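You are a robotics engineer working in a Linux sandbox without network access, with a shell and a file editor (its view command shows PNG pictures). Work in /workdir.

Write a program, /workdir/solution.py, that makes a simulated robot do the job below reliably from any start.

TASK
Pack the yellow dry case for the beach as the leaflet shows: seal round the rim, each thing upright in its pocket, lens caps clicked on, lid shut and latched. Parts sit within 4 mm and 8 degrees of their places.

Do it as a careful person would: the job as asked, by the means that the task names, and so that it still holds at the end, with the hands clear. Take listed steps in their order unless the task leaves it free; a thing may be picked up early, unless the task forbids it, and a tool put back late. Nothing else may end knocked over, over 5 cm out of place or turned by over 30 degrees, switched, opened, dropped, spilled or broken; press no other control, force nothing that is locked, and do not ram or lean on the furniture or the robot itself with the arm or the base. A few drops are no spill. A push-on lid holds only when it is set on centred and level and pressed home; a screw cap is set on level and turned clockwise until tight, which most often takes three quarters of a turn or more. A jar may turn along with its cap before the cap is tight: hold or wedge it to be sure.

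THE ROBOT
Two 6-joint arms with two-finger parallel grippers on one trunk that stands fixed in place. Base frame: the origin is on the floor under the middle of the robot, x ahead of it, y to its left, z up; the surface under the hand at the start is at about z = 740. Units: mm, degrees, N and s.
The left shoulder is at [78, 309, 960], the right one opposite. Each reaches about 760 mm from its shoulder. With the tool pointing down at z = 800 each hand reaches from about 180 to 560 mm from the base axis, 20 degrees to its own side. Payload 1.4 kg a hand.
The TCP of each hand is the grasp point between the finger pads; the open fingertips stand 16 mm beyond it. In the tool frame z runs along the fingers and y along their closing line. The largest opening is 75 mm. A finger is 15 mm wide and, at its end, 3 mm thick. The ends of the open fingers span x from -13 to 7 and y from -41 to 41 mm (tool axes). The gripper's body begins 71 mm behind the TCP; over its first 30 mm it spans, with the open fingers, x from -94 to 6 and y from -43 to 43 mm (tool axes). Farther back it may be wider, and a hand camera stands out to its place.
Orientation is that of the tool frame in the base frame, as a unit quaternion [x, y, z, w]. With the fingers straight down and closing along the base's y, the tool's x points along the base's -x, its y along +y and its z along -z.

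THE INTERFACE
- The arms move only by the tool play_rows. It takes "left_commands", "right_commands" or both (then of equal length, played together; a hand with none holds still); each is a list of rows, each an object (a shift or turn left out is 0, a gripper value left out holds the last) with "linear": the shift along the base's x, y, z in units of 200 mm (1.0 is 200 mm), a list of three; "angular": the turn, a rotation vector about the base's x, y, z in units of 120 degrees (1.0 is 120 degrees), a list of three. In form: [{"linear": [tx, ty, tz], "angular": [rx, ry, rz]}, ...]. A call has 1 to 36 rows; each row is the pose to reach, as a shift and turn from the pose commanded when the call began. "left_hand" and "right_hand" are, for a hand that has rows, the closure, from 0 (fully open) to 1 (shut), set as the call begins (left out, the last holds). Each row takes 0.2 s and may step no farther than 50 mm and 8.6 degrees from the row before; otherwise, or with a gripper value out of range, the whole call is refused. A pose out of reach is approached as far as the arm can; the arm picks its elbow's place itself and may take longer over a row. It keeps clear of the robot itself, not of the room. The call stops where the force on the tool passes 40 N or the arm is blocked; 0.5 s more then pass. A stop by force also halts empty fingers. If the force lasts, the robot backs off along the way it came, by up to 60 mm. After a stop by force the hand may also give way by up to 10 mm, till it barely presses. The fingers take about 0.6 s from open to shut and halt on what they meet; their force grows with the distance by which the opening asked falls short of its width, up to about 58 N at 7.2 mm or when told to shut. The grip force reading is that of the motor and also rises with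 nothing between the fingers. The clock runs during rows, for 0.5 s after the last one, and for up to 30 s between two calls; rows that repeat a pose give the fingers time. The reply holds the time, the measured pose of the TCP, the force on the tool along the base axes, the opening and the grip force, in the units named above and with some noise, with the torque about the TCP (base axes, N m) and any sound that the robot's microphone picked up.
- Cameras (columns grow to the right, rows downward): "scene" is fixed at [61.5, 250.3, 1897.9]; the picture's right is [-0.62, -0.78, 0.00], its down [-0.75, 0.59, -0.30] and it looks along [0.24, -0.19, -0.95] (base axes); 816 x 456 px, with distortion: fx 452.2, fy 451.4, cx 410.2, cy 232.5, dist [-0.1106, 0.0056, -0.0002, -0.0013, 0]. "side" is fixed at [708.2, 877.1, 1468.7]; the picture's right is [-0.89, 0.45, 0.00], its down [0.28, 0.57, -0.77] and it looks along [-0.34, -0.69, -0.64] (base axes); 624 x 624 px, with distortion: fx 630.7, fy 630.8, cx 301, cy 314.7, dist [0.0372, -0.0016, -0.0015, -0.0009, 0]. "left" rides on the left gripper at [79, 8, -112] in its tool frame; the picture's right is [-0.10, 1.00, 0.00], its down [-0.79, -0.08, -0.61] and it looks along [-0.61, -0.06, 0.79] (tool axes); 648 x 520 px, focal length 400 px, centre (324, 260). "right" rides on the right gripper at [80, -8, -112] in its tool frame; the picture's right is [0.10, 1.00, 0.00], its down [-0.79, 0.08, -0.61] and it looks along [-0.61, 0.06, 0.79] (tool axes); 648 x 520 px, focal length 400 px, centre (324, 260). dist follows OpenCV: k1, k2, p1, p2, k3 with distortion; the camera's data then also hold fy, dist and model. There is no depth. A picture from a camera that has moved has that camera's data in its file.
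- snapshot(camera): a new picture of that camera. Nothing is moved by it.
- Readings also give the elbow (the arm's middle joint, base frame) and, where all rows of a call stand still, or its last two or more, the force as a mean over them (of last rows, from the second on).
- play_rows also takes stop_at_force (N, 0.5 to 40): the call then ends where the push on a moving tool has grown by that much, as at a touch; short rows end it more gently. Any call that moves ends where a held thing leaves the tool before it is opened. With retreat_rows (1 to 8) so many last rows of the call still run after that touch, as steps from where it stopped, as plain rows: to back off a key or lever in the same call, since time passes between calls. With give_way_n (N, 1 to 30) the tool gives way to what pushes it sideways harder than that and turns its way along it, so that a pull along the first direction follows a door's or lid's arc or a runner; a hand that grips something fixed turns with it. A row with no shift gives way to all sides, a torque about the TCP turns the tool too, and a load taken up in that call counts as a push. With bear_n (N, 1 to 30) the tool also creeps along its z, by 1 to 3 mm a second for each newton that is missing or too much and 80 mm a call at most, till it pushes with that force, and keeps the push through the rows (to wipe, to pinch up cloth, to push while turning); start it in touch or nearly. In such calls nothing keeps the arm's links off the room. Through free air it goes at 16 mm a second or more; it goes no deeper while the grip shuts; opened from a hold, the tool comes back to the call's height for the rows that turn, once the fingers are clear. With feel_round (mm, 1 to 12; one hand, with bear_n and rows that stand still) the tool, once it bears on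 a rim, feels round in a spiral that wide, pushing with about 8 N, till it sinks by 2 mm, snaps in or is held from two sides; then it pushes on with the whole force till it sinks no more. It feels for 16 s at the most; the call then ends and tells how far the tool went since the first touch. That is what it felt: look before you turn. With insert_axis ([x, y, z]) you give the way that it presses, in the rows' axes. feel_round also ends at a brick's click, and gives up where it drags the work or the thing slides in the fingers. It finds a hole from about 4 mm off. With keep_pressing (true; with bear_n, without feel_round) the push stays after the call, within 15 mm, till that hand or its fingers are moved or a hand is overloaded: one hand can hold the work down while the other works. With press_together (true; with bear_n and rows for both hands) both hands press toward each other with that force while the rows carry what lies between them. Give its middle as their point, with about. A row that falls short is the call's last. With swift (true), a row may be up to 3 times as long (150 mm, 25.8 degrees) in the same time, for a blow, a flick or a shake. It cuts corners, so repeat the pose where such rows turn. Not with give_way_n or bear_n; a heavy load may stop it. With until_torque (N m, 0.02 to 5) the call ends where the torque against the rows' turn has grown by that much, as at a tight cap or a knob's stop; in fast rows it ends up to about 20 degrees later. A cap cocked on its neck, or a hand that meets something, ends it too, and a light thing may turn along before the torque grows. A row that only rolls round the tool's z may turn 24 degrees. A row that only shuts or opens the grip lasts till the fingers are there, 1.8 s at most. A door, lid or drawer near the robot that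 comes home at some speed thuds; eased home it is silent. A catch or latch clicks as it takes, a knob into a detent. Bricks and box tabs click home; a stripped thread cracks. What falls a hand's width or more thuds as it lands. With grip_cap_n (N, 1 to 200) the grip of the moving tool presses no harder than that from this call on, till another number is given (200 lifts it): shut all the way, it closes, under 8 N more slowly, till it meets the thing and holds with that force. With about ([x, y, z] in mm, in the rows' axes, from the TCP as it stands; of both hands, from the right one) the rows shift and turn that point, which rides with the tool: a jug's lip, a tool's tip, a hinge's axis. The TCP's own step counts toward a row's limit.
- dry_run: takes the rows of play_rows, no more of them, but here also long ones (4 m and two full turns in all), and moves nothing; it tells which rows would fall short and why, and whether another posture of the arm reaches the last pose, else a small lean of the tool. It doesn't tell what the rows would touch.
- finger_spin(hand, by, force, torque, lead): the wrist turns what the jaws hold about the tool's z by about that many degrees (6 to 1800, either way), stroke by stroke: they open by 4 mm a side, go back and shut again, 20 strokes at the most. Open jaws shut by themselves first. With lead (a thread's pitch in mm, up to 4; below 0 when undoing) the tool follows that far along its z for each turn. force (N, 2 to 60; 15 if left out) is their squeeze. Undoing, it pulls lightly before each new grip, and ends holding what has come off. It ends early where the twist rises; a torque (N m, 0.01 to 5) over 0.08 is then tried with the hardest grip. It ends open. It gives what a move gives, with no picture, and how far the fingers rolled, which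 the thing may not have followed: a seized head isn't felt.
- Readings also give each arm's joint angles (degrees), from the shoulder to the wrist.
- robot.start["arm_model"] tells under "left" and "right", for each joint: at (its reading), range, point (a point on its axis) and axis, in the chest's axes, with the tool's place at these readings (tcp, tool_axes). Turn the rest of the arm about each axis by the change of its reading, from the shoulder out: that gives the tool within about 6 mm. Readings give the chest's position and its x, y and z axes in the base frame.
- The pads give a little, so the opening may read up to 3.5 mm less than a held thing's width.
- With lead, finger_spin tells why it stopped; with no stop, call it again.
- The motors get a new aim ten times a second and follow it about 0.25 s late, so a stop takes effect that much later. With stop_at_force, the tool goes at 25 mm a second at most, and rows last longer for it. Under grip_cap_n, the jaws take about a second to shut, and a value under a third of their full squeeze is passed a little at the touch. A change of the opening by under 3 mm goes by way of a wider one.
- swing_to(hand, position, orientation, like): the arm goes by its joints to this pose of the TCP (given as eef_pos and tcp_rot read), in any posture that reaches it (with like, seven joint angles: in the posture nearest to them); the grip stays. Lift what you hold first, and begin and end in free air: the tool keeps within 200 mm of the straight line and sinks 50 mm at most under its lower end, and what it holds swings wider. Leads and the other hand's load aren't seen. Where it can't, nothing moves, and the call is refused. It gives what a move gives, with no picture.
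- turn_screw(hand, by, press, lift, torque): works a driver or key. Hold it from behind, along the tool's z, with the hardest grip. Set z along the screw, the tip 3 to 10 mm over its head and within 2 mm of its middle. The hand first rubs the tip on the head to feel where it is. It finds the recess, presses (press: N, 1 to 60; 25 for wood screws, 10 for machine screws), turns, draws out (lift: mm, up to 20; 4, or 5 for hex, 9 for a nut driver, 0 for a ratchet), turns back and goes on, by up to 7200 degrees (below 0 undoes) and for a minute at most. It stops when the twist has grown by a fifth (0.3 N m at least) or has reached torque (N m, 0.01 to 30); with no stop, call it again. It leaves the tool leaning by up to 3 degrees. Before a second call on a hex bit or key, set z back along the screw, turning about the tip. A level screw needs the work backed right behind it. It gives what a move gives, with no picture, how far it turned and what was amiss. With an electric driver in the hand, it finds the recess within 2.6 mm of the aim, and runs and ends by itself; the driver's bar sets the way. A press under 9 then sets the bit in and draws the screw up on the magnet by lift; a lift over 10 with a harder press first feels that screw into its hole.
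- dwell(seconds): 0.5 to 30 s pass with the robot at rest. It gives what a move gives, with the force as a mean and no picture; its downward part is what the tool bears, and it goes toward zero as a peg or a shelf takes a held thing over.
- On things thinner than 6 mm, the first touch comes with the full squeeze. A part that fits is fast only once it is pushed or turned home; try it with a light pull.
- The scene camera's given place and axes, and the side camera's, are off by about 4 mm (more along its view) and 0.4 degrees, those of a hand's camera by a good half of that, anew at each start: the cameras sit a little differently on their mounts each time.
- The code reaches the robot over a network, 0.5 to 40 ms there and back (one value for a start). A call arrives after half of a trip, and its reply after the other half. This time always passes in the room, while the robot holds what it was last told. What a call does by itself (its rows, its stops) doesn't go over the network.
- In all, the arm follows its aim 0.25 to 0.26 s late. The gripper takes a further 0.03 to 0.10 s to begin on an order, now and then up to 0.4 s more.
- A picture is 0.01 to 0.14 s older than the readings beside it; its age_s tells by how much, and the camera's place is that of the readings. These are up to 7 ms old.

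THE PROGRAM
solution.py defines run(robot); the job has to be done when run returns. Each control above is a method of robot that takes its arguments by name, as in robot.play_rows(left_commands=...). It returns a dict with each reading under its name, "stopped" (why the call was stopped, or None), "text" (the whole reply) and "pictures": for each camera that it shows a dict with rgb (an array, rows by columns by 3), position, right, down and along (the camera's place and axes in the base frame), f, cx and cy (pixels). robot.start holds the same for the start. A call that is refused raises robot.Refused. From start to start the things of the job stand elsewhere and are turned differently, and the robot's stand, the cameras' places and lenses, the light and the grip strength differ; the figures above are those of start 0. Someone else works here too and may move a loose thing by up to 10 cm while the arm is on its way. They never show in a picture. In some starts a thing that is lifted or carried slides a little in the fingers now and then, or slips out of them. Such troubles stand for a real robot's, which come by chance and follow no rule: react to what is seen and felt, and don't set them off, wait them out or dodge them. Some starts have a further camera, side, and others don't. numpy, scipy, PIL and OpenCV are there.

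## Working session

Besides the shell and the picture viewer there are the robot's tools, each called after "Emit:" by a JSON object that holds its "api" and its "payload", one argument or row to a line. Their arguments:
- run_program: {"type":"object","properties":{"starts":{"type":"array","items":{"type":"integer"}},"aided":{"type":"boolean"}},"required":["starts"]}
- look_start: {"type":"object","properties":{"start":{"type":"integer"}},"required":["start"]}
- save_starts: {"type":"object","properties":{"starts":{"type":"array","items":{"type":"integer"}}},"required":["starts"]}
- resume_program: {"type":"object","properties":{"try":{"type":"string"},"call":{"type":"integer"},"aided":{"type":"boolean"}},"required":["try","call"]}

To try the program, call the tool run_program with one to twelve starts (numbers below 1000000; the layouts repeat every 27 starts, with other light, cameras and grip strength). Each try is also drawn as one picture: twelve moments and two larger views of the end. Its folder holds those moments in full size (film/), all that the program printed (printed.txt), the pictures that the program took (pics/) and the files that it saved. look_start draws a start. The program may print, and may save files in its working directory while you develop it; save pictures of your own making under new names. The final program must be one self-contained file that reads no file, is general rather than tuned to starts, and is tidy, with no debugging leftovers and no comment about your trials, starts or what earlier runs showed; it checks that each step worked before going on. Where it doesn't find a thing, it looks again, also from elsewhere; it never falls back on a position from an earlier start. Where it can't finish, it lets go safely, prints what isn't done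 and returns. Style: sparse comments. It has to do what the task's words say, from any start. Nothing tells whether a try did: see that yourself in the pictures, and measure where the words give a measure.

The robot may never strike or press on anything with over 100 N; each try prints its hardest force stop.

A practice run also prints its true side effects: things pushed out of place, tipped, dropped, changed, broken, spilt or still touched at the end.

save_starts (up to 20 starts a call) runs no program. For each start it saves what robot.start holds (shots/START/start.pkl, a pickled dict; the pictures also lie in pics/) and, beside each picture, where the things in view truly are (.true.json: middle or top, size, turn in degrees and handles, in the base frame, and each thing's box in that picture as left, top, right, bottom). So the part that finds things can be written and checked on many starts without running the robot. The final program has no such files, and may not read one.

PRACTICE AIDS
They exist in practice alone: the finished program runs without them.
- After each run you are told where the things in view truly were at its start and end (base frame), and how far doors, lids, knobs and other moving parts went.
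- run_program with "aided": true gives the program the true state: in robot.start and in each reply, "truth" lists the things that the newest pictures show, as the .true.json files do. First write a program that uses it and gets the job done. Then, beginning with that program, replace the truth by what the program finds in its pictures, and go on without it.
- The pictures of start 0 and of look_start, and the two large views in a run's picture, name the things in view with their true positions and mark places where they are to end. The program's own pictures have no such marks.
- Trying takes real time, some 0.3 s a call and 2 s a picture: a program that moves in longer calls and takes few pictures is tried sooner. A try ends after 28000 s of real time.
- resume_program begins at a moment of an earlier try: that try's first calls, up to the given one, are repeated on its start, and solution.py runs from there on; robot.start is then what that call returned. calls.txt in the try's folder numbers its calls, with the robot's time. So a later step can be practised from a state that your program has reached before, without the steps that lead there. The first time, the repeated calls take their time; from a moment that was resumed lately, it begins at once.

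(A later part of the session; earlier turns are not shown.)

```bash
cd /workdir && cat src/c_plan.py src/d_vision.py
```

```text
# ---------------------------------------------------------------- clearance

# Sections of a finger: z, the x of its slanted edge, its thickness.
FINGER = np.array([(16, -5, 2.7), (-12, -30, 7.5), (-37, -53, 18), (-45, -68, 21), (-50, -92, 22), (-66, -92, 22)])


def finger_points():
    points = []
    for z in (16, 10, 3, -5, -14, -23, -32, -41, -50, -64):
        edge, thick = (np.interp(-z, -FINGER[:, 0], FINGER[:, k]) for k in (1, 2))
        for x in np.linspace(edge, 6, int((6 - edge) / (9 if z > -20 else 18)) + 2):
            points.append((x, thick, z, 0))
            if -60 < z < 0:
                points.append((x, 0, z, 0))
    return np.array(points, float)


FINGER_BALLS = finger_points()
BODY_BALLS = np.array([(x, y, -76, 13) for x in (-82, -57, -31, -6) for y in (-36, -12, 12, 36)]
                      + [(-44, 0, z, 27) for z in (-105, -135, -165)] + [(-76, 0, -98, 18)]
                      + [(x, 0, -119, 9) for x in (0, 20, 40, 60)] + [(88, y, -121, 21) for y in (-8, 8)], float)


def arm_balls(hand, q, opening):
    """Balls (x, y, z, radius) that cover the arm, for each row of joint angles."""
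    top, elbow, fore, wrist, tcp = links(hand, np.atleast_2d(q))
    finger = FINGER_BALLS + [0, opening / 2, 0, 0]
    groups = ((tcp, np.vstack([finger, finger * [1, -1, 1, 1], BODY_BALLS])),
              (wrist, np.array([(-45, 0, 0, 36), (-65, 0, 0, 38.0)])),
              (fore, np.array([(0, 0, 0, 45.0)])),
              (elbow, np.array([(0, 0, z, 45.0) for z in (0, 50, 100, 150, 200)])),
              (top, np.array([(0, 0, z, 38.0) for z in (0, 50, 100, 150, 200)])))
    return np.concatenate([moved_balls(T, B) for T, B in groups], 1)


def moved_balls(T, B):
    out = np.empty((len(T), len(B), 4))
    out[..., :3] = B[:, :3] @ T[:, :3, :3].transpose(0, 2, 1) + T[:, None, :3, 3]
    out[..., 3] = B[:, 3]
    return out


class Solid:
    """A box, or a cylinder about its z, between two corners in the frame T."""

    def __init__(self, T, low, high, is_round=False, margin=0.0):
        low, high = np.array(low, float), np.array(high, float)
        self.T = T @ shift(*(low + high) / 2)
        self.half, self.is_round, self.margin = (high - low) / 2, is_round, margin

    def distance(self, P):
        d = abs((P - self.T[:3, 3]) @ self.T[:3, :3])
        if self.is_round:
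            d[..., 0], d[..., 1] = np.hypot(d[..., 0], d[..., 1]), 0
        d -= self.half
        inside = np.minimum(np.maximum(np.maximum(d[..., 0], d[..., 1]), d[..., 2]), 0)
        d = np.maximum(d, 0)
        return np.sqrt(np.einsum("...i,...i", d, d)) + inside - self.margin


def clearance(balls, solids, enough=25.0):
    """Least distance between each set of balls and the solids, capped at enough."""
    least = np.full(len(balls), enough)
    if not len(balls):
        return least
    low = (balls[..., :3] - balls[..., 3:]).min(1) - enough
    high = (balls[..., :3] + balls[..., 3:]).max(1) + enough
    for solid in solids:
        extent = abs(solid.T[:3, :3]) @ solid.half + solid.margin
        near = ((solid.T[:3, 3] + extent > low) & (solid.T[:3, 3] - extent < high)).all(1)
        if near.any():
            B = balls[near]
            least[near] = np.minimum(least[near], (solid.distance(B[..., :3]) - B[..., 3]).min(1))
    return least


def arm_clearance(hand, q, opening, solids, load=None, enough=25.0):
    """Clearance of the arm, and of the balls that it carries, from the solids and from itself."""
    q = np.atleast_2d(q)
    balls = arm_balls(hand, q, opening)
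    camera, upper = balls[:, -14, None], balls[:, -5:]
    own = (norm(camera[..., :3] - upper[..., :3], axis=2) - camera[..., 3] - upper[..., 3]).min(1)
    if load is not None:
        balls = np.concatenate([moved_balls(fk(hand, q), load), balls], 1)
    column = Solid(shift(*shoulder(hand)), (-55, -55, -110), (55, 55, 45), True)
    return np.minimum.reduce([clearance(balls, solids, enough), clearance(balls[:, :-10], [column], enough), own])


def arm_solids(hand, q):
    top, elbow, fore, wrist, tcp = links(hand, q)
    return [Solid(top, (-40, -40, -60), (40, 40, 300), margin=8), Solid(elbow, (-50, -40, -45), (50, 40, 295), margin=8),
            Solid(wrist, (-95, -38, -75), (30, 38, 35), margin=8), Solid(tcp, (-75, -30, -190), (-15, 30, -80), margin=8),
            Solid(tcp, (-95, -62, -110), (8, 62, -45), margin=8), Solid(tcp, (-45, -52, -45), (8, 52, 16), margin=8),
            Solid(tcp, (-20, -25, -140), (108, 25, -100), margin=8)]


def joint_steps(hand, a, b, length, turn=7.0):
    """Joint angles from a to b, so dense that the TCP moves at most so far between two."""
    T = fk(hand, np.linspace(a, b, 9))
    steps = np.array([gap(A, B) for A, B in zip(T, T[1:])])
    n = 8.4 * max(norm(steps[:, :3], axis=1).max() / length, norm(steps[:, 3:], axis=1).max() / turn)
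    return np.linspace(a, b, int(max(n, abs(b - a).max() / 10)) + 2)


def route(hand, start, goal, free):
    """Corners of a clear way in joint space, from a lazily checked road map; free(q) gives clearances."""
    ends = np.array([start, goal])
    end_room, end_place = free(ends), fk(hand, ends)[:, :3, 3]

    def clear(q):
        away = norm(fk(hand, q)[:, None, :3, 3] - end_place, axis=2)
        return free(q) >= np.minimum(14, (end_room - 2 + 0.06 * away).min(1))

    if clear(joint_steps(hand, start, goal, 10, 4)).all():
        return ends
    rng = np.random.default_rng(0)
    for count, wide in ((80, 1.0), (250, 2.0)):
        nodes = start + rng.uniform(-0.25, 1.25, (count, 1)).clip(0, 1) * (goal - start)
        change = (rng.normal(size=(count, 6)) * [6, 8, 12, 10, 6, 14] - [0, 14, 0, 0, 0, 0])
        change *= wide * rng.uniform(0.15, 1.3, (count, 1))
        change[:, 3] -= 0.7 * (change[:, 1] + change[:, 2])
        nodes = np.clip(nodes + change, JOINT_LOW + [4, 4, 12, 4, 4, 4], JOINT_HIGH - 4)
        nodes = np.vstack([ends, nodes[clear(nodes)]])
        cost = norm((nodes[:, None] - nodes) * [2, 2, 1.5, 1, 1, 0.6], axis=2) + 5
        checked = set()
        while len(checked) < 3 * count:
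            before = dijkstra(cost, indices=1, return_predecessors=True)[1]
            if before[0] < 0:
                break
            way = [0]
            while way[-1] != 1:
                way.append(before[way[-1]])
            for a, b in zip(way, way[1:]):
                if (a, b) not in checked:
                    checked.add((a, b))
                    if not clear(joint_steps(hand, nodes[a], nodes[b], 10, 4)).all():
                        cost[a, b] = cost[b, a] = 0
                        break
            else:
                return nodes[way]
    return None


# ---------------------------------------------------------------- seeing

def nominal_mount(hand):
    s = SIGN[hand]
    T = shift(79.53, -7.8 * s, -111.87 - 0.44 * s)
    axes = [[0.0974 * s, -0.787, -0.6092], [0.9952, 0.077 * s, 0.0597 * s], [0, -0.6121, 0.7908]]
    T[:3, :3] = Rotation.from_matrix(axes).as_matrix()
    return T


def camera_pose(picture):
    T = shift(*picture["position"])
    T[:3, :3] = Rotation.from_matrix(np.array([picture[k] for k in ("right", "down", "along")]).T).as_matrix()
    return T


TONES = np.array([[1 / 3, 1 / 3, 1 / 3], [1.6, -1.6, 0], [0, -1.6, 1.6]], np.float32)


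def finger_planes(opening, grow):
    pieces = []
    for side in (-1, 1):
        for pair in zip(FINGER, FINGER[1:]):
            points = [(x, side * (opening / 2 + y), z) for z, edge, t in pair for x in (edge, 6) for y in (0, t)]
            pieces.append(ConvexHull(points).equations - [0, 0, 0, grow])
    return pieces + [ConvexHull(block(52, 26 + opening / 2, -75, -52, at=(-44, 0))).equations,
                     ConvexHull(block(52, 45, -120, -62, at=(-44, 0))).equations]


def solid_planes(solid, grow=2.0):
    a = np.arange(0, 360, 30 if solid.is_round else 90) * RAD
    normals = np.vstack([np.c_[np.cos(a), np.sin(a), 0 * a], [(0, 0, 1), (0, 0, -1)]])
    reach = norm(normals * solid.half, axis=1) + grow
    return np.c_[normals, -reach] @ inv(solid.T)


def hidden(points, eye, bodies):
    """Which points lie behind one of the convex bodies, each given by its planes."""
    out = np.zeros(len(points), bool)
    for planes in bodies:
        rate = planes[:, :3] @ (points - eye).T
        t = -(planes @ np.r_[eye, 1])[:, None] / np.where(abs(rate) < 1e-9, 1e-9, rate)
        out |= np.where(rate < -1e-9, t, 0).max(0) < np.where(rate < -1e-9, 1, np.minimum(t, 1)).min(0)
    return out


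class View:
    """A picture, balanced on the table's grey, with the camera's pose as best known."""

    def __init__(self, picture, T, mount=None, opening=0.0):
        self.picture, self.T, self.mount = picture, T, mount
        rgb = picture["rgb"].astype(np.float32)
        self.size = np.array(rgb.shape[1::-1])
        self.fingers = [] if mount is None else [planes @ mount for planes in finger_planes(opening, 1.5)]
        self.image = rgb / self.grey(rgb, opening)
        self.tones = self.image @ TONES.T - np.float32([1, 0, 0])
        self.slopes = {}

    def grey(self, rgb, opening):
        if self.mount is None:
            x, y = np.mgrid[330:800:12, -400:650:12].reshape(2, -1)
            seed = pixels = self.sample(rgb, self.project(np.c_[x, y, TABLE_Z + 0 * x]))
        else:
            spots = [(6, s * (opening / 2 + 4), z) for s in (-1, 1) for z in range(-45, -15)]
            seed = self.sample(rgb, self.project(apply(self.T @ inv(self.mount), spots)))
            pixels = rgb[:260:4, ::4].reshape(-1, 3)
        grey = np.median(seed, 0) + 1
        for width in (0.12, 0.07, 0.05):
            tint = np.log((pixels + 1) / grey)
            off = abs(tint - tint.mean(1)[:, None]).max(1)
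            neutral = pixels[off <= max(width, np.percentile(off, 10))]
            level = neutral.sum(1)
            grey = np.median(neutral[level >= np.percentile(level, 35)], 0) + 1
        return grey

    @staticmethod
    def sample(image, uv, method=cv2.INTER_LINEAR):
        grid = uv.astype(np.float32).reshape(len(uv), -1, 2)
        out = cv2.remap(image, grid, None, method, borderMode=cv2.BORDER_REPLICATE)
        return out.reshape(uv.shape[:-1] + image.shape[2:])

    @property
    def eye(self):
        return self.T[:3, 3]

    def project(self, points):
        p = self.picture
        P = (np.asarray(points, float) - self.eye) @ self.T[:3, :3]
        depth = np.maximum(P[..., 2], 5)
        x, y = P[..., 0] / depth, P[..., 1] / depth
        if "dist" in p:
            k1, k2, p1, p2, k3 = p["dist"]
            r = np.minimum(x * x + y * y, 2.5)
            d = 1 + r * (k1 + r * (k2 + r * k3))
            x, y = x * d + 2 * p1 * x * y + p2 * (r + 2 * x * x), y * d + p1 * (r + 2 * y * y) + 2 * p2 * x * y
        return np.stack([x * p["f"] + p["cx"], y * p.get("fy", p["f"]) + p["cy"]], -1) - 0.5

    def sees(self, points, solids=()):
        uv = self.project(points)
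        seen = ((uv > 4) & (uv < self.size - 5)).all(1)
        back = inv(self.T)
        bodies = [planes @ back for planes in self.fingers] + [solid_planes(s) for s in solids]
        seen[seen] = ~hidden(points[seen], self.eye, bodies)
        return seen

    def slope(self, blur):
        if blur not in self.slopes:
            soft = cv2.GaussianBlur(self.tones, (0, 0), blur)
            self.slopes[blur] = [cv2.Sobel(soft, -1, *order, scale=0.31 * blur) for order in ((1, 0), (0, 1))]
        return self.slopes[blur]


def facing_parts(shape, T, eye):
    local_eye = apply(inv(T), eye)
    return [(apply(T, points), colour) for points, colour, side in shape.parts
            if side is None or (local_eye - points[0]) @ side > 0]


def search(view, shape, centre, radius, yaws, grain, rest=None, z=TABLE_Z, solids=(), ground=GREY):
    """Matches the painted shape against the picture, laid flat; gives (score, pose), best first."""
    rest = np.eye(4) if rest is None else rest
    level = z + 0.8 * max(apply(rest, block(*shape.size[:2] / 2, 0, shape.height))[:, 2])
    eye = view.eye

    def laid(points):
        return (eye[:2] + (points - eye)[:, :2] * ((eye[2] - level) / (eye[2] - points[:, 2:])) - centre) / grain

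    drawings = [[(laid(points), colour) for points, colour in facing_parts(shape, flat(*centre, yaw, z) @ rest, eye)]
                for yaw in yaws]
    every = np.vstack([points for drawing in drawings for points, _ in drawing])
    low, high = np.floor(every.min(0)).astype(int) - 5, np.ceil(every.max(0)).astype(int) + 6
    if (high - low).max() > 400:
        return []
    n = int(radius / grain) + 1
    x, y = np.meshgrid(np.arange(low[0] - n, high[0] + n), np.arange(low[1] - n, high[1] + n))
    grid = np.dstack([x * grain + centre[0], y * grain + centre[1], level + 0 * x])
    sparse = grid[::2, ::2]
    seen = view.sees(sparse.reshape(-1, 3), solids).reshape(sparse.shape[:2]).astype(np.float32)
    seen = cv2.resize(seen, x.shape[::-1], interpolation=cv2.INTER_NEAREST)
    base = TONES @ ground - [1, 0, 0]
    picture = (view.sample(view.tones, view.project(grid)) - base.astype(np.float32)) * seen[..., None]
    picture = cv2.GaussianBlur(picture, (0, 0), 0.7)
    power, light = (picture ** 2).sum(2), picture[..., 0].copy()

    def match(a, b):
        return cv2.matchTemplate(a, b, cv2.TM_CCORR)

    scores = []
    for drawing in drawings:
        canvas = np.zeros((*(3 * (high - low))[::-1], 4), np.float32)
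        for points, colour in drawing:
            hull = cv2.convexHull(np.round(((points - low) * 3 + 1) * 8).astype(np.int32))
            cv2.fillConvexPoly(canvas, hull, [*(TONES @ (colour - ground)).tolist(), 1.0], shift=3)
        canvas = cv2.resize(canvas, tuple(high - low), interpolation=cv2.INTER_AREA)
        window = cv2.dilate((canvas[..., 3] > 0).astype(np.float32), np.ones((7, 7)))
        model = cv2.GaussianBlur(canvas[..., :3].copy(), (0, 0), 1.0)
        model[..., 0] -= model[..., 0].sum() / window.sum() * 0.7
        model *= window[..., None]
        own = (model ** 2).sum(2)
        mean = match(light, window) / window.sum()
        shown = match(seen, own)
        common = match(picture, model) - 0.7 * mean * model[..., 0].sum()
        spread = match(power, window) - 0.91 * mean ** 2 * window.sum()
        scores.append(2 * common / (spread + 0.75 * shown + 0.25 * own.sum()))
    best, which = np.max(scores, 0), np.argmax(scores, 0)
    peaks = np.argwhere((best >= cv2.dilate(best, np.ones((7, 7)))) & (best > 0.25))
    found = [(float(best[i, j]), flat(centre[0] + (j - n) * grain, centre[1] + (i - n) * grain, yaws[which[i, j]], z)
              @ rest) for i, j in peaks]
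    return sorted(found, key=lambda f: -f[0])[:6]


def yaws_for(shape, grain):
    step = np.clip(4.5 * grain / shape.size[:2].max() / RAD, 3, 20)
    return np.linspace(0, shape.turn, int(shape.turn / step) + 1, endpoint=False)


def sweep(view, shape, low, high, grain, cell, yaws=None, **options):
    """Searches a rectangle of the table, cell by cell, as perspective changes the shape's look."""
    yaws = yaws_for(shape, grain) if yaws is None else yaws
    low, span = np.array(low, float), np.subtract(high, low)
    count = np.ceil(span / cell).astype(int)
    found = [f for index in np.ndindex(*count)
             for f in search(view, shape, low + (np.array(index) + 0.5) * span / count, (span / count).max() / 2 + grain,
                             yaws, grain, **options)]
    kept = []
    for score, T in sorted(found, key=lambda f: -f[0]):
        if (T[:2, 3] > low).all() and (T[:2, 3] < high).all() and all(norm(T[:2, 3] - K[:2, 3]) > 22 for _, K in kept):
            kept.append((score, T))
    return kept


# An edge sample is a row of: point, tangent, outward direction, change of colour going outward.

def outline(view, shape, T, ground=GREY, spacing=4.0):
    """Edge samples, in the shape's frame, along the visible borders of its painted parts."""
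    hulls = []
    for points, colour in facing_parts(shape, T, view.eye):
        uv = view.project(points)
        order = cv2.convexHull(uv.astype(np.float32), returnPoints=False)[:, 0]
        step = np.roll(uv[order], -1, 0) - uv[order]
        length = norm(step, axis=1) + 1e-9
        hulls.append((points[order], uv[order], step[:, ::-1] * [1, -1] / length[:, None], length, colour))
    rows = [np.zeros((0, 12))]
    for k, (points, uv, normal, length, colour) in enumerate(hulls):
        if len(points) < 3:
            continue
        ends = np.cumsum(length)
        along = np.arange(spacing / 2, ends[-1], max(spacing, ends[-1] / 250))
        i = np.searchsorted(ends, along)
        tangent = np.roll(points, -1, 0)[i] - points[i]
        P = points[i] + tangent * (1 - (ends[i] - along) / length[i])[:, None]
        spot = view.project(P)
        beyond, keep = np.tile(np.array(ground, float), (len(P), 1)), np.ones(len(P), bool)
        for j, (_, other, other_normal, _, other_colour) in enumerate(hulls):
            probe = spot + normal[i] * np.reshape([1.5] if j < k else [-1.5, 0.5], (-1, 1, 1))
            inside = ((probe @ other_normal.T - (other * other_normal).sum(1)) < 0).all(2).any(0)
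            if j < k:
                beyond[inside] = other_colour
            elif j > k:
                keep &= ~inside
        keep &= abs(beyond - colour).max(1) > 0.01
        outward = normal[i] @ view.T[:3, :2].T
        tangent /= norm(tangent, axis=1)[:, None] + 1e-9
        rows.append(np.c_[apply(inv(T), P), tangent @ T[:3, :3], outward @ T[:3, :3], beyond - colour][keep])
    return np.vstack(rows)


def rectangle_edges(at, half, z, change, spacing=3.0, corner=1.5):
    rows = []
    for axis, side in itertools.product((0, 1), (-1, 1)):
        out, along = side * np.eye(3)[axis], np.eye(3)[1 - axis]
        span = max(half[1 - axis] - corner, 0)
        rows += [[*(np.r_[at, z] + out * half[axis] + along * t), *along, *out, *change]
                 for t in np.linspace(-span, span, int(2 * span / spacing) + 1)]
    return np.array(rows)


def circle_edges(at, r, z, change, spacing=3.0):
    return np.array([[at[0] + r * np.cos(a), at[1] + r * np.sin(a), z, -np.sin(a), np.cos(a), 0,
                      np.cos(a), np.sin(a), 0, *change] for a in np.arange(0, 2 * np.pi, spacing / r)])


def pocket_edges(name, x, y, z, change):
    shape = SHAPES[name]
    half = shape.size[:2] / 2 + (0.87, 0.57 if name == "card" else 0.87)
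    return circle_edges((x, y), half[0], z, change) if shape.is_round else rectangle_edges((x, y), half, z, change)


def case_edges(eye, filled, sealed):
    """Edge samples of the open case as seen from a point in its frame."""
    def crossing(E, z):
        return E[:, :2] + (eye - E[:, :3])[:, :2] * ((z - E[:, 2:3]) / (eye[2] - E[:, 2:3]))

    def over_lip(E):
        return (abs(crossing(E, LIP_Z)) < np.subtract(LIP, 2)).all(1)

    def facing(E):
        return ((eye - E[:, :3]) * E[:, 6:9]).sum(1) / (eye[2] - E[:, 2])

    def plain(E):
        return (E[:, 7] < 0.5) & (abs(abs(E[:, 0]) - LATCH_X) > 32)

    rows = []
    for place in POCKETS:
        if place not in filled:
            name, x, y, floor = place
            E = pocket_edges(name, x, y, FOAM_Z, np.subtract(FOAM, POCKET_DARK) * [1.1, 0.95, 0.85])
            rows.append(E[over_lip(E)])
            E = pocket_edges(name, x, y, floor + 0.3, np.subtract(POCKET_DARK, POCKET_FLOOR))[::2]
            off = (crossing(E, FOAM_Z) - (x, y)) / np.maximum(SHAPES[name].size[:2] / 2 - 2, 1e-3)
            rows.append(E[over_lip(E) & (norm(off, 2 if SHAPES[name].is_round else np.inf, axis=1) < 1)])
    E = rectangle_edges((0, 0), LIP, LIP_Z, np.subtract(YELLOW, FOAM), 5, 10)
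    rows.append(E[facing(E) > 0.03])
    E = rectangle_edges((0, 0), LIP, FOAM_Z, np.subtract(YELLOW, FOAM), 5, 10)
    rows.append(E[(facing(E) < -0.2) & over_lip(E)])
    E = rectangle_edges((0, 0), BODY, 0.9, np.subtract(FOAM, YELLOW), 7, 16)
    rows.append(E[(facing(E) > 0.1) & plain(E) & ((abs(E[:, 1]) > 45) | (not sealed))])
    if sealed:
        E = rectangle_edges((0, 0), np.subtract(LIP_OUTER, 0.3), LIP_Z, np.subtract(TEAL, YELLOW), 5, 12)
        rows.append(E[facing(E) < -0.05])
    else:
        E = rectangle_edges((0, 0), BODY, LEDGE_Z - 0.6, np.subtract(GREY, YELLOW), 7, 16)
        rows.append(E[(facing(E) < -0.03) & (facing(E) > -0.45) & plain(E)])
    return np.vstack(rows)


class Sight:
    """Edge samples as one view shows them, and how they move with the pose's free terms."""

    def __init__(self, view, edges, T, pivot, basis):
        self.view = view
        P = apply(T, edges[:, :3])
        self.uv = view.project(P)
        tangent, outward = (view.project(P + 0.1 * edges[:, k:k + 3] @ T[:3, :3].T) - self.uv for k in (3, 6))
        self.tangent = tangent / (norm(tangent, axis=1)[:, None] + 1e-12)
        self.normal = self.tangent[:, ::-1] * [1, -1]
        self.normal *= np.where((self.normal * outward).sum(1) < 0, -1, 1)[:, None]
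        change = edges[:, 9:] @ TONES.T
        self.contrast = norm(change, axis=1)
        self.change = (change / self.contrast[:, None]).astype(np.float32)
        self.flow = np.stack([view.project(apply(pivot @ exp6(b * 1e-3) @ inv(pivot), P)) - self.uv
                              for b in basis], -1) * 1e3
        self.rate = (self.flow * self.normal[..., None]).sum(1)

    def support(self, trials, blur):
        """How well the picture's slopes agree with the edges, for each trial step."""
        pick = slice(None, None, len(self.uv) // 110 + 1)
        uv = self.uv[pick, None] + (self.flow[pick] @ trials.T).transpose(0, 2, 1)
        gx, gy = ((View.sample(g, uv, cv2.INTER_NEAREST) @ self.change[pick, :, None])[..., 0]
                  for g in self.view.slope(blur))
        across = gx * self.normal[pick, :1] + gy * self.normal[pick, 1:]
        return (across * abs(across) / (gx * gx + gy * gy + 0.02)).clip(-0.2).sum(0)

    def measure(self, reach):
        """Offset of the likeliest edge along each normal, and its weight."""
        k = np.arange(-reach - 1.5, reach + 1.51, 0.5)
        line = self.uv[:, None] + k[:, None] * self.normal[:, None]
        profile = sum(View.sample(self.view.tones, line + a * self.tangent[:, None], cv2.INTER_CUBIC)
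                      for a in (-1.2, 0, 1.2)) / 3
        slope = ((profile[:, 4:] - profile[:, :-4]) @ self.change[..., None])[..., 0]
        before, at, after, k = slope[:, :-2], slope[:, 1:-1], slope[:, 2:], k[3:-3]
        peak = np.maximum(at, 0) * (at > before) * (at >= after)
        best = np.arange(len(peak)), (np.sqrt(peak) * np.exp(-0.5 * (k / reach) ** 2)).argmax(1)
        fine = np.clip((before - after)[best] / ((before - 2 * at + after)[best] - 1e-6), -1, 1) / 4
        return k[best[1]] + fine, np.clip(peak[best] / (0.05 + 0.18 * self.contrast) - 0.15, 0, 1)


class Fit:
    """Fits a pose to edges in one or more views.

    Each source is (view, frame, edges); the model stands at frame @ T, and edges(view, frame @ T)
    gives its visible samples. T may shift and turn in the pivot's frame with the given spreads.
    """

    def __init__(self, sources, T, spread, pivot=None):
        self.sources, self.start, self.pivot = sources, T, T if pivot is None else pivot
        self.basis = np.diag(np.array(spread, float))
        self.T, self.quality, self.count, self.step, self.information = T, 0.0, 0, np.zeros(6), np.eye(6)
        sights = self.sights(self.step)
        if sum(len(s.uv) for s in sights) < 12:
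            return
        results = [self.polish(step) for step in self.explore(sights)]
        _, self.quality, self.count, self.step, self.information = max(results, key=lambda r: r[0])
        self.T = self.pose(self.step)

    def pose(self, step):
        return self.pivot @ exp6(step @ self.basis) @ inv(self.pivot) @ self.start

    @property
    def covariance(self):
        return self.basis @ inv(self.information) @ self.basis

    def sights(self, step):
        T = self.pose(step)
        pivot = T @ inv(self.start) @ self.pivot
        seen = [(view, edges(view, frame @ T), frame) for view, frame, edges in self.sources]
        return [Sight(view, E, frame @ T, frame @ pivot, self.basis) for view, E, frame in seen if len(E)]

    def explore(self, sights):
        """Random search from coarse to fine; gives up to three different promising steps."""
        rng = np.random.default_rng(0)
        rate = np.vstack([s.rate for s in sights])
        metric = rate.T @ rate / len(rate)
        reach = np.sqrt(np.trace(metric))
        trials = np.vstack([np.zeros(6), rng.normal(size=(4000 if reach > 8 else 1200, 6)) * 1.15])
        for blur in (6.0, 4.0, 2.5, 2.5, 1.5, 1.5):
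            if blur > max(reach / 2.5, 1.5):
                continue
            score = sum(s.support(trials, blur) for s in sights) - 0.25 * (trials ** 2).sum(1)
            elite = []
            for step in trials[np.argsort(-score)[:150]]:
                if len(elite) < 8 and all((step - e) @ metric @ (step - e) > blur ** 2 for e in elite):
                    elite.append(step)
            scatter = np.linalg.cholesky(inv(metric / (0.45 * blur) ** 2 + 2 * np.eye(6)))
            trials = np.vstack([elite, np.repeat(elite, 150, 0) + rng.normal(size=(150 * len(elite), 6)) @ scatter.T])
        return elite[:3]

    def polish(self, step):
        result = (-np.inf, 0.0, 0, step, np.eye(6))
        for reach in (6, 4, 3):
            sights = self.sights(step)
            if not sights:
                break
            rate = np.vstack([s.rate for s in sights])
            offset, weight = np.hstack([s.measure(reach) for s in sights])
            move = np.zeros(6)
            for scale in (0.6, 0.45, 0.3, 0.3):
                w = 0.7 * weight / (1 + ((offset - rate @ move) / (scale * reach)) ** 2) ** 2
                information = rate.T @ (rate * w[:, None]) + np.eye(6)
                move = np.linalg.solve(information, rate.T @ (w * offset) - step)
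            step = step + move
            agree = weight * np.exp(-0.5 * (offset - rate @ move) ** 2)
            result = (agree.sum() - 0.3 * len(agree) - 0.4 * step @ step, agree.mean(), len(agree), step, information)
        return result


def shape_source(view, shape, solids=(), frame=None, ground=GREY):
    def edges(view, T):
        E = outline(view, shape, T, ground)
        return E[view.sees(apply(T, E[:, :3]), solids)]
    return view, np.eye(4) if frame is None else frame, edges


def case_source(view, filled=(), sealed=False, solids=()):
    def edges(view, T):
        E = case_edges(apply(inv(T), view.eye), filled, sealed)
        return E[view.sees(apply(T, E[:, :3]), solids)]
    return view, np.eye(4), edges


def finger_source(view, opening):
    border = np.array([(-44.7, 1.8, -28.4), (-12.7, -0.1, 7.8), (-2.7, 0.2, 17.3),
                       (5.6, 2.8, 15.4), (5.9, 7.5, -11.8), (6, 17.9, -37)]) + (0.8, opening / 2, 0)
    rows = []
    for side, (k, count) in itertools.product((-1, 1), ((0, 16), (1, 9), (3, 14), (4, 20))):
        a, b = border[k:k + 2] * (1, side, 1)
        rows += [[*(a + (b - a) * t), *(b - a) / norm(b - a), 0, side * np.sign(k - 2), 0, 0.6, 0.6, 0.6]
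                 for t in np.linspace(0.1, 0.9, count)]
    return view, view.T @ inv(view.mount), lambda *_: np.array(rows)
```

```bash
cd /workdir && cat src/e_arm.py src/f_world.py
```

```text
# ---------------------------------------------------------------- moving

class Setback(Exception):
    """A step did not work out."""


def sag_torques(hand, q):
    """Rough gravity torques (N m) on the three pitch joints."""
    top, elbow, fore, wrist, tcp = links(hand, q)
    masses = [(1.3, elbow[:3, 3]), (0.9, fore[:3, 3]), (0.4, apply(wrist, (-50, 0, 0))), (0.9, apply(tcp, (-44, 0, -115)))]
    out = np.array([np.cos(q[0] * RAD), np.sin(q[0] * RAD), 0])
    return np.array([sum(0.00981 * m * (p - T[:3, 3]) @ out for m, p in masses[i:])
                     for i, T in enumerate((top, elbow, fore))])


class Arm:
    """One arm. Poses going in and out are true ones; the calibrated joint errors are allowed for here."""

    def __init__(self, robot, hand, state):
        self.robot, self.hand, self.state = robot, hand, state
        self.mount = nominal_mount(hand)
        self.errors = np.array([0, 0.3, 0.3, 0, 0, 0, 0.0, 0.14, 0.2])
        self.command = self.read
        self.asked = self.opening

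    @property
    def read(self):
        T = shift(*self.state[self.hand + "_eef_pos"])
        T[:3, :3] = Rotation.from_quat(self.state[self.hand + "_tcp_rot"]).as_matrix()
        return T

    @property
    def opening(self):
        return self.state[self.hand + "_grip_width"]

    @property
    def force(self):
        return np.array(self.state[self.hand + "_wrist_force"])

    @property
    def pose(self):
        return self.true(self.read)

    def bias(self, q, errors):
        return errors[:6] + np.r_[0, errors[6:] * sag_torques(self.hand, q), 0, 0]

    def true(self, read, errors=None):
        q = ik(self.hand, read)
        return fk(self.hand, q + self.bias(q, self.errors if errors is None else errors))

    def motor_angles(self, q):
        return q - self.bias(q - self.bias(q, self.errors), self.errors)

    def aim(self, T):
        return fk(self.hand, np.clip(self.motor_angles(ik(self.hand, T)), JOINT_LOW + 0.5, JOINT_HIGH - 0.5))

    def slack(self, T):
        q = ik(self.hand, T)
        usual = self.errors[:6] + np.r_[0, self.errors[6:] * [10, 5.7, 0.4], 0, 0]
        return np.minimum(slack(q - usual), (q[..., 2] - JOINT_LOW[2]) * 0.4)

    def play(self, aims, opening=None, **options):
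        """Runs through commanded poses; gives why the robot stopped, if it did."""
        if opening is not None:
            self.asked = float(np.clip(opening, 0, 75))
            options[self.hand + "_hand"] = 1 - self.asked / 75
        for first in range(0, len(aims), 36):
            part = aims[first:first + 36]
            steps = [gap(self.command, T) for T in part]
            rows = [{"linear": (s[:3] / 200).tolist(), "angular": (s[3:] / 120).tolist()} for s in steps]
            reply = self.robot.play_rows(**{self.hand + "_commands": rows}, **options)
            self.state.update(reply)
            self.command = part[-1]
            if reply["stopped"] or "out of reach" in reply["text"]:
                self.command = self.read
                return reply["stopped"] or "out of reach"
        return None

    def line(self, aim, pace, hold=1):
        step = gap(self.command, aim)
        n = int(max(norm(step[:3]) / pace, norm(step[3:]) / min(pace, 6))) + 1
        return [nudged(self.command, step * k / n) for k in range(1, n + 1)] + [aim] * hold

    def move(self, T, pace=15, opening=None, hold=1, **options):
        """Straight to a pose, at so many mm a row."""
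        return self.play(self.line(self.aim(T), pace, hold), opening, **options)

    def creep(self, step, pace=3.0, hold=1, **options):
        """Shifts and turns the command as it stands, so that it keeps its lead over the arm."""
        goal = nudged(self.true(self.command), np.r_[step, np.zeros(6 - len(step))])
        return self.move(goal, pace, hold=hold, **options)

    def settle(self, T, tolerance=0.4, tries=4):
        """Takes up what the joints' friction leaves between the command and the arm."""
        for attempt in range(tries):
            miss = gap(self.pose, T)
            if norm(miss[:3]) < tolerance and norm(miss[3:]) < 0.6 * tolerance:
                break
            if attempt and norm(gap(self.read, self.command)[:3] + miss[:3]) > 7:
                break
            self.creep(miss * (0.8 if attempt else 1), 5)

    def retreat(self, T, solids, opening, load=None, distance=HOVER):
        """The end of the roomiest straight way out from T."""
        usual = UP - T[:3, 2]
        ways = np.array([usual / norm(usual) + d for d in itertools.product((0, -0.5, 0.5), repeat=3)] + [-T[:3, 2], UP])
        ways /= norm(ways, axis=1)[:, None]
        poses = np.array([[shift(*way * distance * part) @ T for part in (0.12, 0.3, 0.6, 1)] for way in ways])
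        room = arm_clearance(self.hand, ik(self.hand, poses.reshape(-1, 4, 4)), opening, solids, load).reshape(-1, 4)
        merit = (np.minimum(room, (4, 5, 8, 14)) + 4 * np.minimum(room, 0) + 5 * np.minimum(self.slack(poses), 3)).sum(1)
        return poses[(merit + 8 * ways @ ways[0]).argmax(), -1]

    def grip(self, opening, rows=4, **options):
        return self.play([self.command] * rows, opening, **options)

    def travel(self, T, solids, opening=None, load=None, pace=40):
        width = self.opening if opening is None else max(opening, self.opening)
        way = route(self.hand, ik(self.hand, self.true(self.command)), ik(self.hand, T),
                    lambda q: arm_clearance(self.hand, q, width, solids, load))
        if way is None:
            raise Setback("no clear way for the %s arm" % self.hand)
        aims = [fk(self.hand, self.motor_angles(q)) for a, b in zip(way, way[1:])
                for q in [*joint_steps(self.hand, a, b, pace)[1:], b]]
        stopped = self.play(aims, opening)
        if stopped:
            raise Setback("the %s arm was stopped on its way: %s" % (self.hand, stopped))

    def look(self):
        picture = self.robot.snapshot(camera=self.hand)["pictures"][self.hand]
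        return self.view_of(picture)

    def view_of(self, picture):
        read = camera_pose(picture) @ inv(nominal_mount(self.hand))
        view = View(picture, self.true(read) @ self.mount, self.mount, self.opening)
        view.read = read
        return view


# ---------------------------------------------------------------- what is where

class Thing:
    def __init__(self, name, T):
        self.name, self.T, self.shape, self.is_sure = name, T, SHAPES[name], True

    @property
    def centre(self):
        return apply(self.T, (0, 0, self.shape.height / 2))

    def solids(self, margin=0.0):
        if self.name == "seal":
            return [Solid(self.T @ shift(*at), (-a, -b, 0), (a, b, 12), margin=margin) for a, b, at in SEAL_BARS]
        a, b, height = self.shape.size / (2, 2, 1)
        return [Solid(self.T, (-a, -b, 0), (a, b, height), self.shape.is_round, margin)]

    def balls(self, T):
        """Points on the thing's edges if it stood at T, as balls."""
        a, b, height = self.shape.size / (2, 2, 1)
        if self.name == "seal":
            rims = [rectangle_edges((0, 0), half, 0, GREY, spacing, 0) for half, spacing in (((136, 93), 12), ((a, 8), 400))]
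        elif self.shape.is_round:
            rims = [circle_edges((0, 0), a, z, GREY, 12) for z in (0, height)]
        else:
            rims = [rectangle_edges((0, 0), (a, b), z, GREY, min(12, 2 * a), 0) for z in (0, height)]
        points = apply(T, np.vstack(rims)[:, :3])
        return np.c_[points, np.zeros(len(points))]


def lid_solids(T):
    return [Solid(T, (-137, -94, 79), (137, 94, 84)), Solid(T, (-21, -112, 43), (21, -90, 53)),
            Solid(T, (-84, -102, 43), (84, -90, 58)),
            *[Solid(T @ shift(*at), (-a - 1, -b - 1, 41), (a + 1, b + 1, 84)) for a, b, at in SEAL_BARS[:4]]]


def tray_solids(T, sealed):
    (a, b), (c, d) = LIP, BODY if sealed else LIP_OUTER
    solids = [Solid(T, (-BODY[0], -BODY[1], 0), (*BODY, FOAM_Z)), Solid(T, (-100, 94, 20), (100, 108, 54))]
    for S in (T, T @ rot(2, 180)):
        solids += [Solid(S, (a, -d, 0), (c, d, LIP_Z)), Solid(S, (-c, b, 0), (c, d, LIP_Z))]
        solids += [Solid(S, (c, -9, LEDGE_Z), (158, 9, LEDGE_Z + 12))] * sealed
    return solids + [Solid(T @ shift(side * LATCH_X), (-22, -108, 12), (22, -94, 30)) for side in (-1, 1)]


def park_pose(hand, turn=0):
    return fk(hand, (-SIGN[hand] * turn, -52, 115, 80, 0, 0))


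class World:
    """Keeps the places of everything, and calibrates the arms by what they see."""

    def __init__(self, robot):
        self.robot, self.state = robot, dict(robot.start)
        self.arms = [Arm(robot, hand, self.state) for hand in HANDS]
        self.case = self.leaflet = self.scene = None
        self.scene_error = np.eye(4)
        self.loose, self.filled, self.sealed = [], [], False
        self.lid, self.latches = LID_OPEN, {-1: LATCH_OPEN, 1: LATCH_OPEN}
        self.wall_y, self.front_x = -520.0, 320.0
        spread = [0.8, 0.8, 1, 2, 2, 3, 0.03, 0.08, 0.4]
        self.covariance = np.diag(np.square(spread * 2 + [7, 7, 1.5]))

    # ---- obstacles

    def other(self, arm):
        return self.arms[arm is self.arms[0]]

    def packed(self):
        return [Thing(name, self.case @ shift(x, y, z)) for name, x, y, z in self.filled]

    def room_solids(self):
        base = np.eye(4)
        solids = [Solid(base, (-999, -1500, 0), (1500, 1500, TABLE_Z)),
                  Solid(base, (-200, -420, 793), (161, 420, 853), margin=4), Solid(base, (-70, -40, 0), (10, 40, 1400)),
                  Solid(base, (-999, -1500, 0), (1500, self.wall_y, 1400))]
        if self.leaflet is not None:
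            solids.append(Solid(self.leaflet @ LEAFLET_LEAN, (-212, 0, 0), (212, 4, 298), margin=10))
        return solids

    def case_solids(self, lid=True, latches=(-1, 1)):
        if self.case is None:
            return []
        solids = tray_solids(self.case, self.sealed) + [s for thing in self.packed() for s in thing.solids()]
        solids += [Solid(self.case @ latch_frame(side, self.latches[side]), (-16, -5, 0), (16, 9, 54)) for side in latches]
        return solids + lid_solids(self.case @ lid_frame(self.lid)) * lid

    def fixtures(self, but=(), **parts):
        """Everything that stands about, except the given things."""
        return self.room_solids() + self.case_solids(**parts) + [
            s for thing in self.loose if thing not in but for s in thing.solids(1.5 * (thing.name != "stand"))]

    def solids(self, arm=None, but=(), **parts):
        """The same with the other arm."""
        return self.fixtures(but, **parts) + [
            s for a in self.arms if a is not arm for s in arm_solids(a.hand, ik(a.hand, a.pose))]

    def sunk(self, thing):
        """How deep the thing's foot stands in a slot or pocket."""
        holders = tray_solids(self.case, False)[:1] + [t.solids()[0] for t in self.loose if t.name == "stand"]
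        foot = thing.T[:3, 3]
        return max([0] + [s.T[2, 3] + s.half[2] - foot[2] for s in holders if s.distance(foot) < -1])

    def screens(self, arm=None, but=()):
        """What blocks the view; the lid is clear."""
        return self.solids(arm, but, lid=False)[1:]

    # ---- calibration

    def correct(self, arm, view, fit, is_case=True):
        """Kalman update of the joint errors and the case's place; a thing on the table gives height and level only."""
        seen = arm.mount @ inv(view.T) @ fit.T
        x = np.r_[self.arms[0].errors, self.arms[1].errors, self.case[:2, 3], yaw_of(self.case)]
        own = slice(0, 9) if arm is self.arms[0] else slice(9, 18)
        rows = slice(0, 6) if is_case else slice(2, 5)

        def misfit(x):
            level = flat(*x[18:]) if is_case else flat(*fit.T[:2, 3], yaw_of(fit.T))
            return log6(inv(level) @ arm.true(view.read, x[own]) @ seen)[rows]

        r = misfit(x)
        H = np.array([misfit(x + 0.01 * e) - r for e in np.eye(21)]).T * 100
        noise = (3 * fit.covariance + np.diag(np.square([0.9, 0.9, 0.9, 0.18, 0.18, 0.18])))[rows, rows]
        P = self.covariance + np.diag(np.square([0.01] * 6 + [0] * 3 + [0.01] * 6 + [0] * 3 + [0.15, 0.15, 0.05]))
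        if is_case and r @ np.linalg.solve(H @ P @ H.T + noise, r) > 25:
            P += np.diag(np.square([0] * 18 + [50, 50, 20]))
        K = P @ H.T @ inv(H @ P @ H.T + noise)
        x, self.covariance = x - K @ r, P - K @ H @ P
        self.arms[0].errors, self.arms[1].errors, self.case = x[:9], x[9:18], flat(*x[18:])
        view.T = arm.true(view.read) @ arm.mount

    def fit_mount(self, arm, view):
        fit = Fit([finger_source(view, arm.opening)], np.eye(4), (1.4, 1.4, 2.5, 0.2, 0.2, 0.2), arm.mount)
        if fit.quality > 0.5:
            arm.mount = inv(fit.T) @ arm.mount
        return fit.quality > 0.5

    def fit_case(self, arm, view, extra=(), but=(), doubt=1.0):
        """Edge fit of the case, widening the search if need be; None if it is not seen."""
        screens = [s for thing in self.packed() + self.loose if thing not in but for s in thing.solids()] + list(extra)
        source = case_source(view, self.filled, self.sealed, screens + self.room_solids()[1:2])
        spread = np.array([1.5, 1.5, 1.2, 0.3, 0.3, 0.5])
        fit = Fit([source], self.case, spread * doubt)
        if fit.quality < 0.62:
            yaws = yaw_of(self.case) + np.arange(-24, 25, 3)
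            starts = [self.case] + [T for _, T in search(view, CASE, self.case[:2, 3], 125, yaws, 4, solids=screens)[:1]]
            fit = max([fit] + [Fit([source], T, spread * [3, 3, doubt, doubt, doubt, 3]) for T in starts],
                      key=lambda f: f.quality)
        return fit if fit.quality > 0.5 and fit.count > 40 else None

    def calibrate(self, arm):
        """Looks at the case from postures that differ as much as possible."""
        if not self.fit_mount(arm, arm.view_of(self.robot.start["pictures"][arm.hand])):
            self.fit_mount(arm, arm.look())
        used, good = [], 0
        while good < 5:
            if len(used) == 10:
                raise Setback("the %s camera does not find the case" % arm.hand)
            distance, room = ((340, 50), (290, 40), (250, 30))[min(good, 2)]
            poses = self.vantages(arm, apply(self.case, (0, 0, FOAM_Z)), (distance, distance + 60), room)
            q = ik(arm.hand, poses) * [3, 2, 2, 1.5, 1.5, 1]
            k = norm(q[:, None] - used, axis=2).min(1).argmax() if used else 0
            used.append(q[k])
            arm.travel(poses[k], self.solids(arm), 75)
            view = arm.look()
            fit = self.fit_case(arm, view, doubt=(6, 3.5, 2.5, 2, 2)[good])
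            if fit:
                self.correct(arm, view, fit)
                good += 1

    # ---- looking

    def vantages(self, arm, point, distances, room=20, but=(), steepest=42):
        """Clear poses whose camera looks at the point, the most downward views first."""
        eye, ray = arm.mount[:3, 3], arm.mount[:3, :3] @ (0, -0.28, 0.96)
        away = point - shoulder(arm.hand)
        heading = np.arctan2(away[1], away[0]) / RAD
        yaw, lean, side = np.mgrid[-100:101:20, -15:61:7.5, -20:21:20].reshape(3, -1)
        turns = rot(2, heading) @ rot(1, -lean) @ rot(0, side) @ rot(2, yaw) @ rot(1, 180)
        poses = np.vstack([shift(*point) @ turns @ shift(*-(eye + d * ray)) for d in distances])
        slant = np.arccos(-poses[:, 2, :3] @ ray) / RAD
        keep = (arm.slack(poses) > 7) & (slant < steepest)
        poses = poses[keep][np.argsort(slant[keep] + 0.12 * abs(ik(arm.hand, poses[keep])[:, 5]))]
        poses = poses[arm_clearance(arm.hand, ik(arm.hand, poses), 75, self.solids(arm), enough=room + 1.0) > room]
        eyes = (poses @ arm.mount)[:, :3, 3]
        walls = [solid_planes(s, 6) for s in self.solids(arm, but)[1:] if s.distance(point) > 12]
        open_view = ~hidden(eyes, point, walls)
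        if not open_view.any() and steepest < 60:
            return self.vantages(arm, point, [*distances, max(distances) + 80], room, but, steepest + 10)
        if not len(poses):
            raise Setback("nowhere to look from")
        return poses[open_view] if open_view.any() else poses

    def park(self, arm, turn=0):
        if norm(gap(arm.pose, park_pose(arm.hand, turn))) > 25:
            arm.travel(park_pose(arm.hand, turn), self.solids(arm))

    def view_scene(self, rank=0):
        """A picture from above, with the arms where they hide least (or second least, and so on)."""
        x, y = np.mgrid[200:720:25, -450:700:25].reshape(2, -1)
        eye = np.array(self.robot.start["pictures"]["scene"]["position"])
        for arm in self.arms:
            def cover(turn):
                bodies = [solid_planes(s) for s in arm_solids(arm.hand, ik(arm.hand, park_pose(arm.hand, turn)))]
                return hidden(np.c_[x, y, TABLE_Z + 0 * x], eye, bodies).sum()
            self.park(arm, sorted((0, 25, 50), key=cover)[rank % 3])
        picture = self.robot.snapshot(camera="scene")["pictures"]["scene"]
        self.scene = View(picture, self.scene_error @ camera_pose(picture))
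        return self.scene

    def find_furniture(self):
        for attempt in range(3):
            view = self.view_scene(-attempt)
            screens = self.screens()
            found = sweep(view, CASE, (250, -350), (720, 550), 7, 330, solids=screens)
            if found and found[0][0] > 0.5:
                break
        else:
            raise Setback("the case is not to be seen")
        self.case = Fit([case_source(view, solids=screens)], found[0][1], (5, 5, 0, 0, 0, 2.5)).T
        found = sweep(view, LEAFLET, (480, -520), (900, 520), 9, 180, np.arange(-112, -66, 4), solids=screens)
        if found and found[0][0] > 0.5:
            self.leaflet = Fit([shape_source(view, LEAFLET, screens)], found[0][1], (8, 8, 0, 0, 0, 2)).T

    def spot(self, view, thing, radius=0, arm=None, rests=None):
        """The thing's pose in this view, at most so far from where it was; None if it is not there."""
        shape, stand = thing.shape, self.find("stand")
        but = [thing] + [t for t in self.loose if thing is stand and t.name == "phone"]
        screens = [s for s in self.screens(arm, but) if s.distance(thing.centre) < radius + 330]
        sunk = self.sunk(thing)
        ground = GREY if not sunk else WOOD if stand and norm(stand.centre - thing.centre) < 70 else FOAM
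        grain = max(shape.size.max() / 90, norm(thing.centre - view.eye) / 170)

        def refined(T):
            level = flat(*T[:2, 3], yaw_of(T), thing.T[2, 3] if sunk else TABLE_Z)
            spread = (2, 2, 1.2, 3 if sunk else 0.3, 0.3, 0 if shape.is_round and lean_of(T) < 45 else 250 / shape.size.max())
            return Fit([shape_source(view, shape, screens, ground=ground)], T, spread, level)

        yaws = yaws_for(shape, grain) if radius and not sunk else [yaw_of(thing.T)]
        found = [f for rest in rests or [None] for f in search(
            view, shape, thing.T[:2, 3], max(radius, 10), yaws, grain, rest, thing.T[2, 3] if sunk else TABLE_Z, screens, ground)]
        found = [f for f in sorted(found, key=lambda f: -f[0]) if f[0] > 0.42 and (sunk or self.is_vacant(thing, f[1]))]
        fits = [(score + fit.quality, fit) for score, T in found[:3] for fit in [refined(T)]]
        merit, fit = max(fits, key=lambda f: f[0], default=(0, None))
        NOTE("spot", name=thing.name, radius=radius, merit=round(merit, 2), fit=fit)
        return fit if merit > 1.22 and fit.quality > 0.45 else None

    def is_vacant(self, thing, T):
        """Whether the thing could stand at T without running into another."""
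        but = [t for t in self.loose if t is thing or not t.is_sure or (thing.name == "stand" and self.sunk(t))]
        balls = thing.balls(T)
        if thing.name != "seal":
            balls = np.vstack([balls, balls.mean(0)])
            balls[:, 2] = TABLE_Z + 7
        return clearance(balls[None], self.fixtures(but, lid=False)[4:])[0] > -5

    def find(self, name):
        return next((thing for thing in self.loose if thing.name == name), None)

    def put(self, thing, T):
        """Takes note of a new pose; what stands in the stand goes with it."""
        for rider in [t for t in self.loose if thing.name == "stand" and norm(t.centre - thing.centre) < 70 and self.sunk(t)]:
            rider.T = T @ inv(thing.T) @ rider.T
        thing.T, thing.is_sure = T, True
        self.front_x = min(self.front_x, T[0, 3])
        self.wall_y = min(self.wall_y, T[1, 3] - 235)

    def check_others(self, view, arm, but=None):
        """Follows the things that are in plain view, in case one has been moved."""
        for thing in self.loose:
            middle = thing.centre - view.eye
            if thing is but or self.sunk(thing) or lean_of(thing.T) > 20 or norm(middle) > 480 or middle[2] > -0.5 * norm(middle):
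                continue
            riders = [t for t in self.loose if self.sunk(t)] * (thing.name == "stand")
            if view.sees(thing.balls(thing.T)[:, :3] + UP, self.screens(arm, [thing] + riders)).mean() > 0.8:
                fit = thing.is_sure and self.spot(view, thing, 0, arm)
                fit = fit or self.spot(view, thing, 115 if thing.is_sure else 25, arm)
                if fit:
                    self.put(thing, flat(*fit.T[:2, 3], yaw_of(fit.T)))

    def look_at(self, point, distance, but=(), variety=0.0):
        arm = min(self.arms, key=lambda a: norm(point - shoulder(a.hand)))
        self.park(self.other(arm))
        poses = self.vantages(arm, point, (distance, distance + 50), but=but)
        arm.travel(poses[int(variety % 1 * len(poses))], self.solids(arm), 75)
        return arm, arm.look()

    def leads(self, view, thing, rests=None):
        """Likely poses of the thing anywhere in the scene picture."""
        big = thing.shape.size[0] > 150
        but = [t for t in self.loose if t is thing or not t.is_sure or (big and self.sunk(t))]
        screens = self.screens(but=but)
        found = [f for rest in rests or [None]
                 for f in sweep(view, thing.shape, (170, -560), (860, 920), 5 if big else 3.2, 370, rest=rest, solids=screens)[:10]]
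        return [f for f in sorted(found, key=lambda f: -f[0]) if self.is_vacant(thing, f[1])]

    def seek(self, thing, rests=None):
        """Looks for a thing where it was, then wherever the scene camera suggests, then all over the table."""
        last = thing.T
        distance = 400 if thing.name == "seal" else 300

        def places():
            if last is not None:
                yield from ((last, 125), (last, 125))
            for rank in range(2):
                yield from ((T, 30) for _, T in self.leads(self.view_scene(-rank), thing, rests)[:3])
            yield from ((flat(x, y), 130) for y in range(-420, 800, 200) for x in (280, 470, 650))

        for k, (thing.T, radius) in enumerate(places()):
            try:
                arm, view = self.look_at(thing.centre, distance, [thing], 0.62 * k)
            except Setback:
                continue
            fit = self.spot(view, thing, radius, arm, rests)
            if fit:
                thing.T = thing.T if last is None else last
                self.put(thing, fit.T)
                self.check_others(view, arm, thing)
                return
        thing.T = thing.T if last is None else last
        raise Setback("the %s is not to be found" % thing.name)

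    def survey(self):
        self.find_furniture()
        names = ["stand", "seal"] + [place[0] for place in PLACES if SHAPES[place[0]].turn != 360]
        found = sorted(((score + (name in names[:2]), name, T) for name in set(names)
                        for score, T in self.leads(self.scene, Thing(name, None))), key=lambda f: -f[0])
        for _, name, T in found:
            if name in names and self.is_vacant(Thing(name, T), T):
                names.remove(name)
                self.loose.append(Thing(name, T))
        before = self.case
        for arm in self.arms:
            self.park(self.other(arm))
            self.calibrate(arm)
        self.scene_error = self.case @ inv(before)
        if self.leaflet is not None:
            self.leaflet = self.scene_error @ self.leaflet
        for thing in self.loose:
            thing.T, thing.is_sure = self.scene_error @ thing.T, False
        doubtful = sorted(self.loose, key=lambda t: (t.name != "stand", t.T[1, 3]))
        for thing in doubtful:
            if not thing.is_sure:
                arm, view = self.look_at(thing.centre, 400 if thing.name == "seal" else 330, [thing])
                fit = self.spot(view, thing, 25, arm)
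                if fit:
                    self.put(thing, flat(*fit.T[:2, 3], yaw_of(fit.T)))
                    self.fill_stand(thing)
                self.check_others(view, arm, thing)
        self.loose = [thing for thing in self.loose if thing.is_sure]
        for thing in [t for t in doubtful if not t.is_sure] + [Thing(name, None) for name in names]:
            self.seek(thing)
            self.loose.append(thing)
            self.fill_stand(thing)

    def fill_stand(self, thing):
        if thing.name == "stand":
            self.loose += [Thing(name, thing.T @ shift(x, y, STAND_FLOOR_Z)) for name, x, y in STAND_SLOTS]
```

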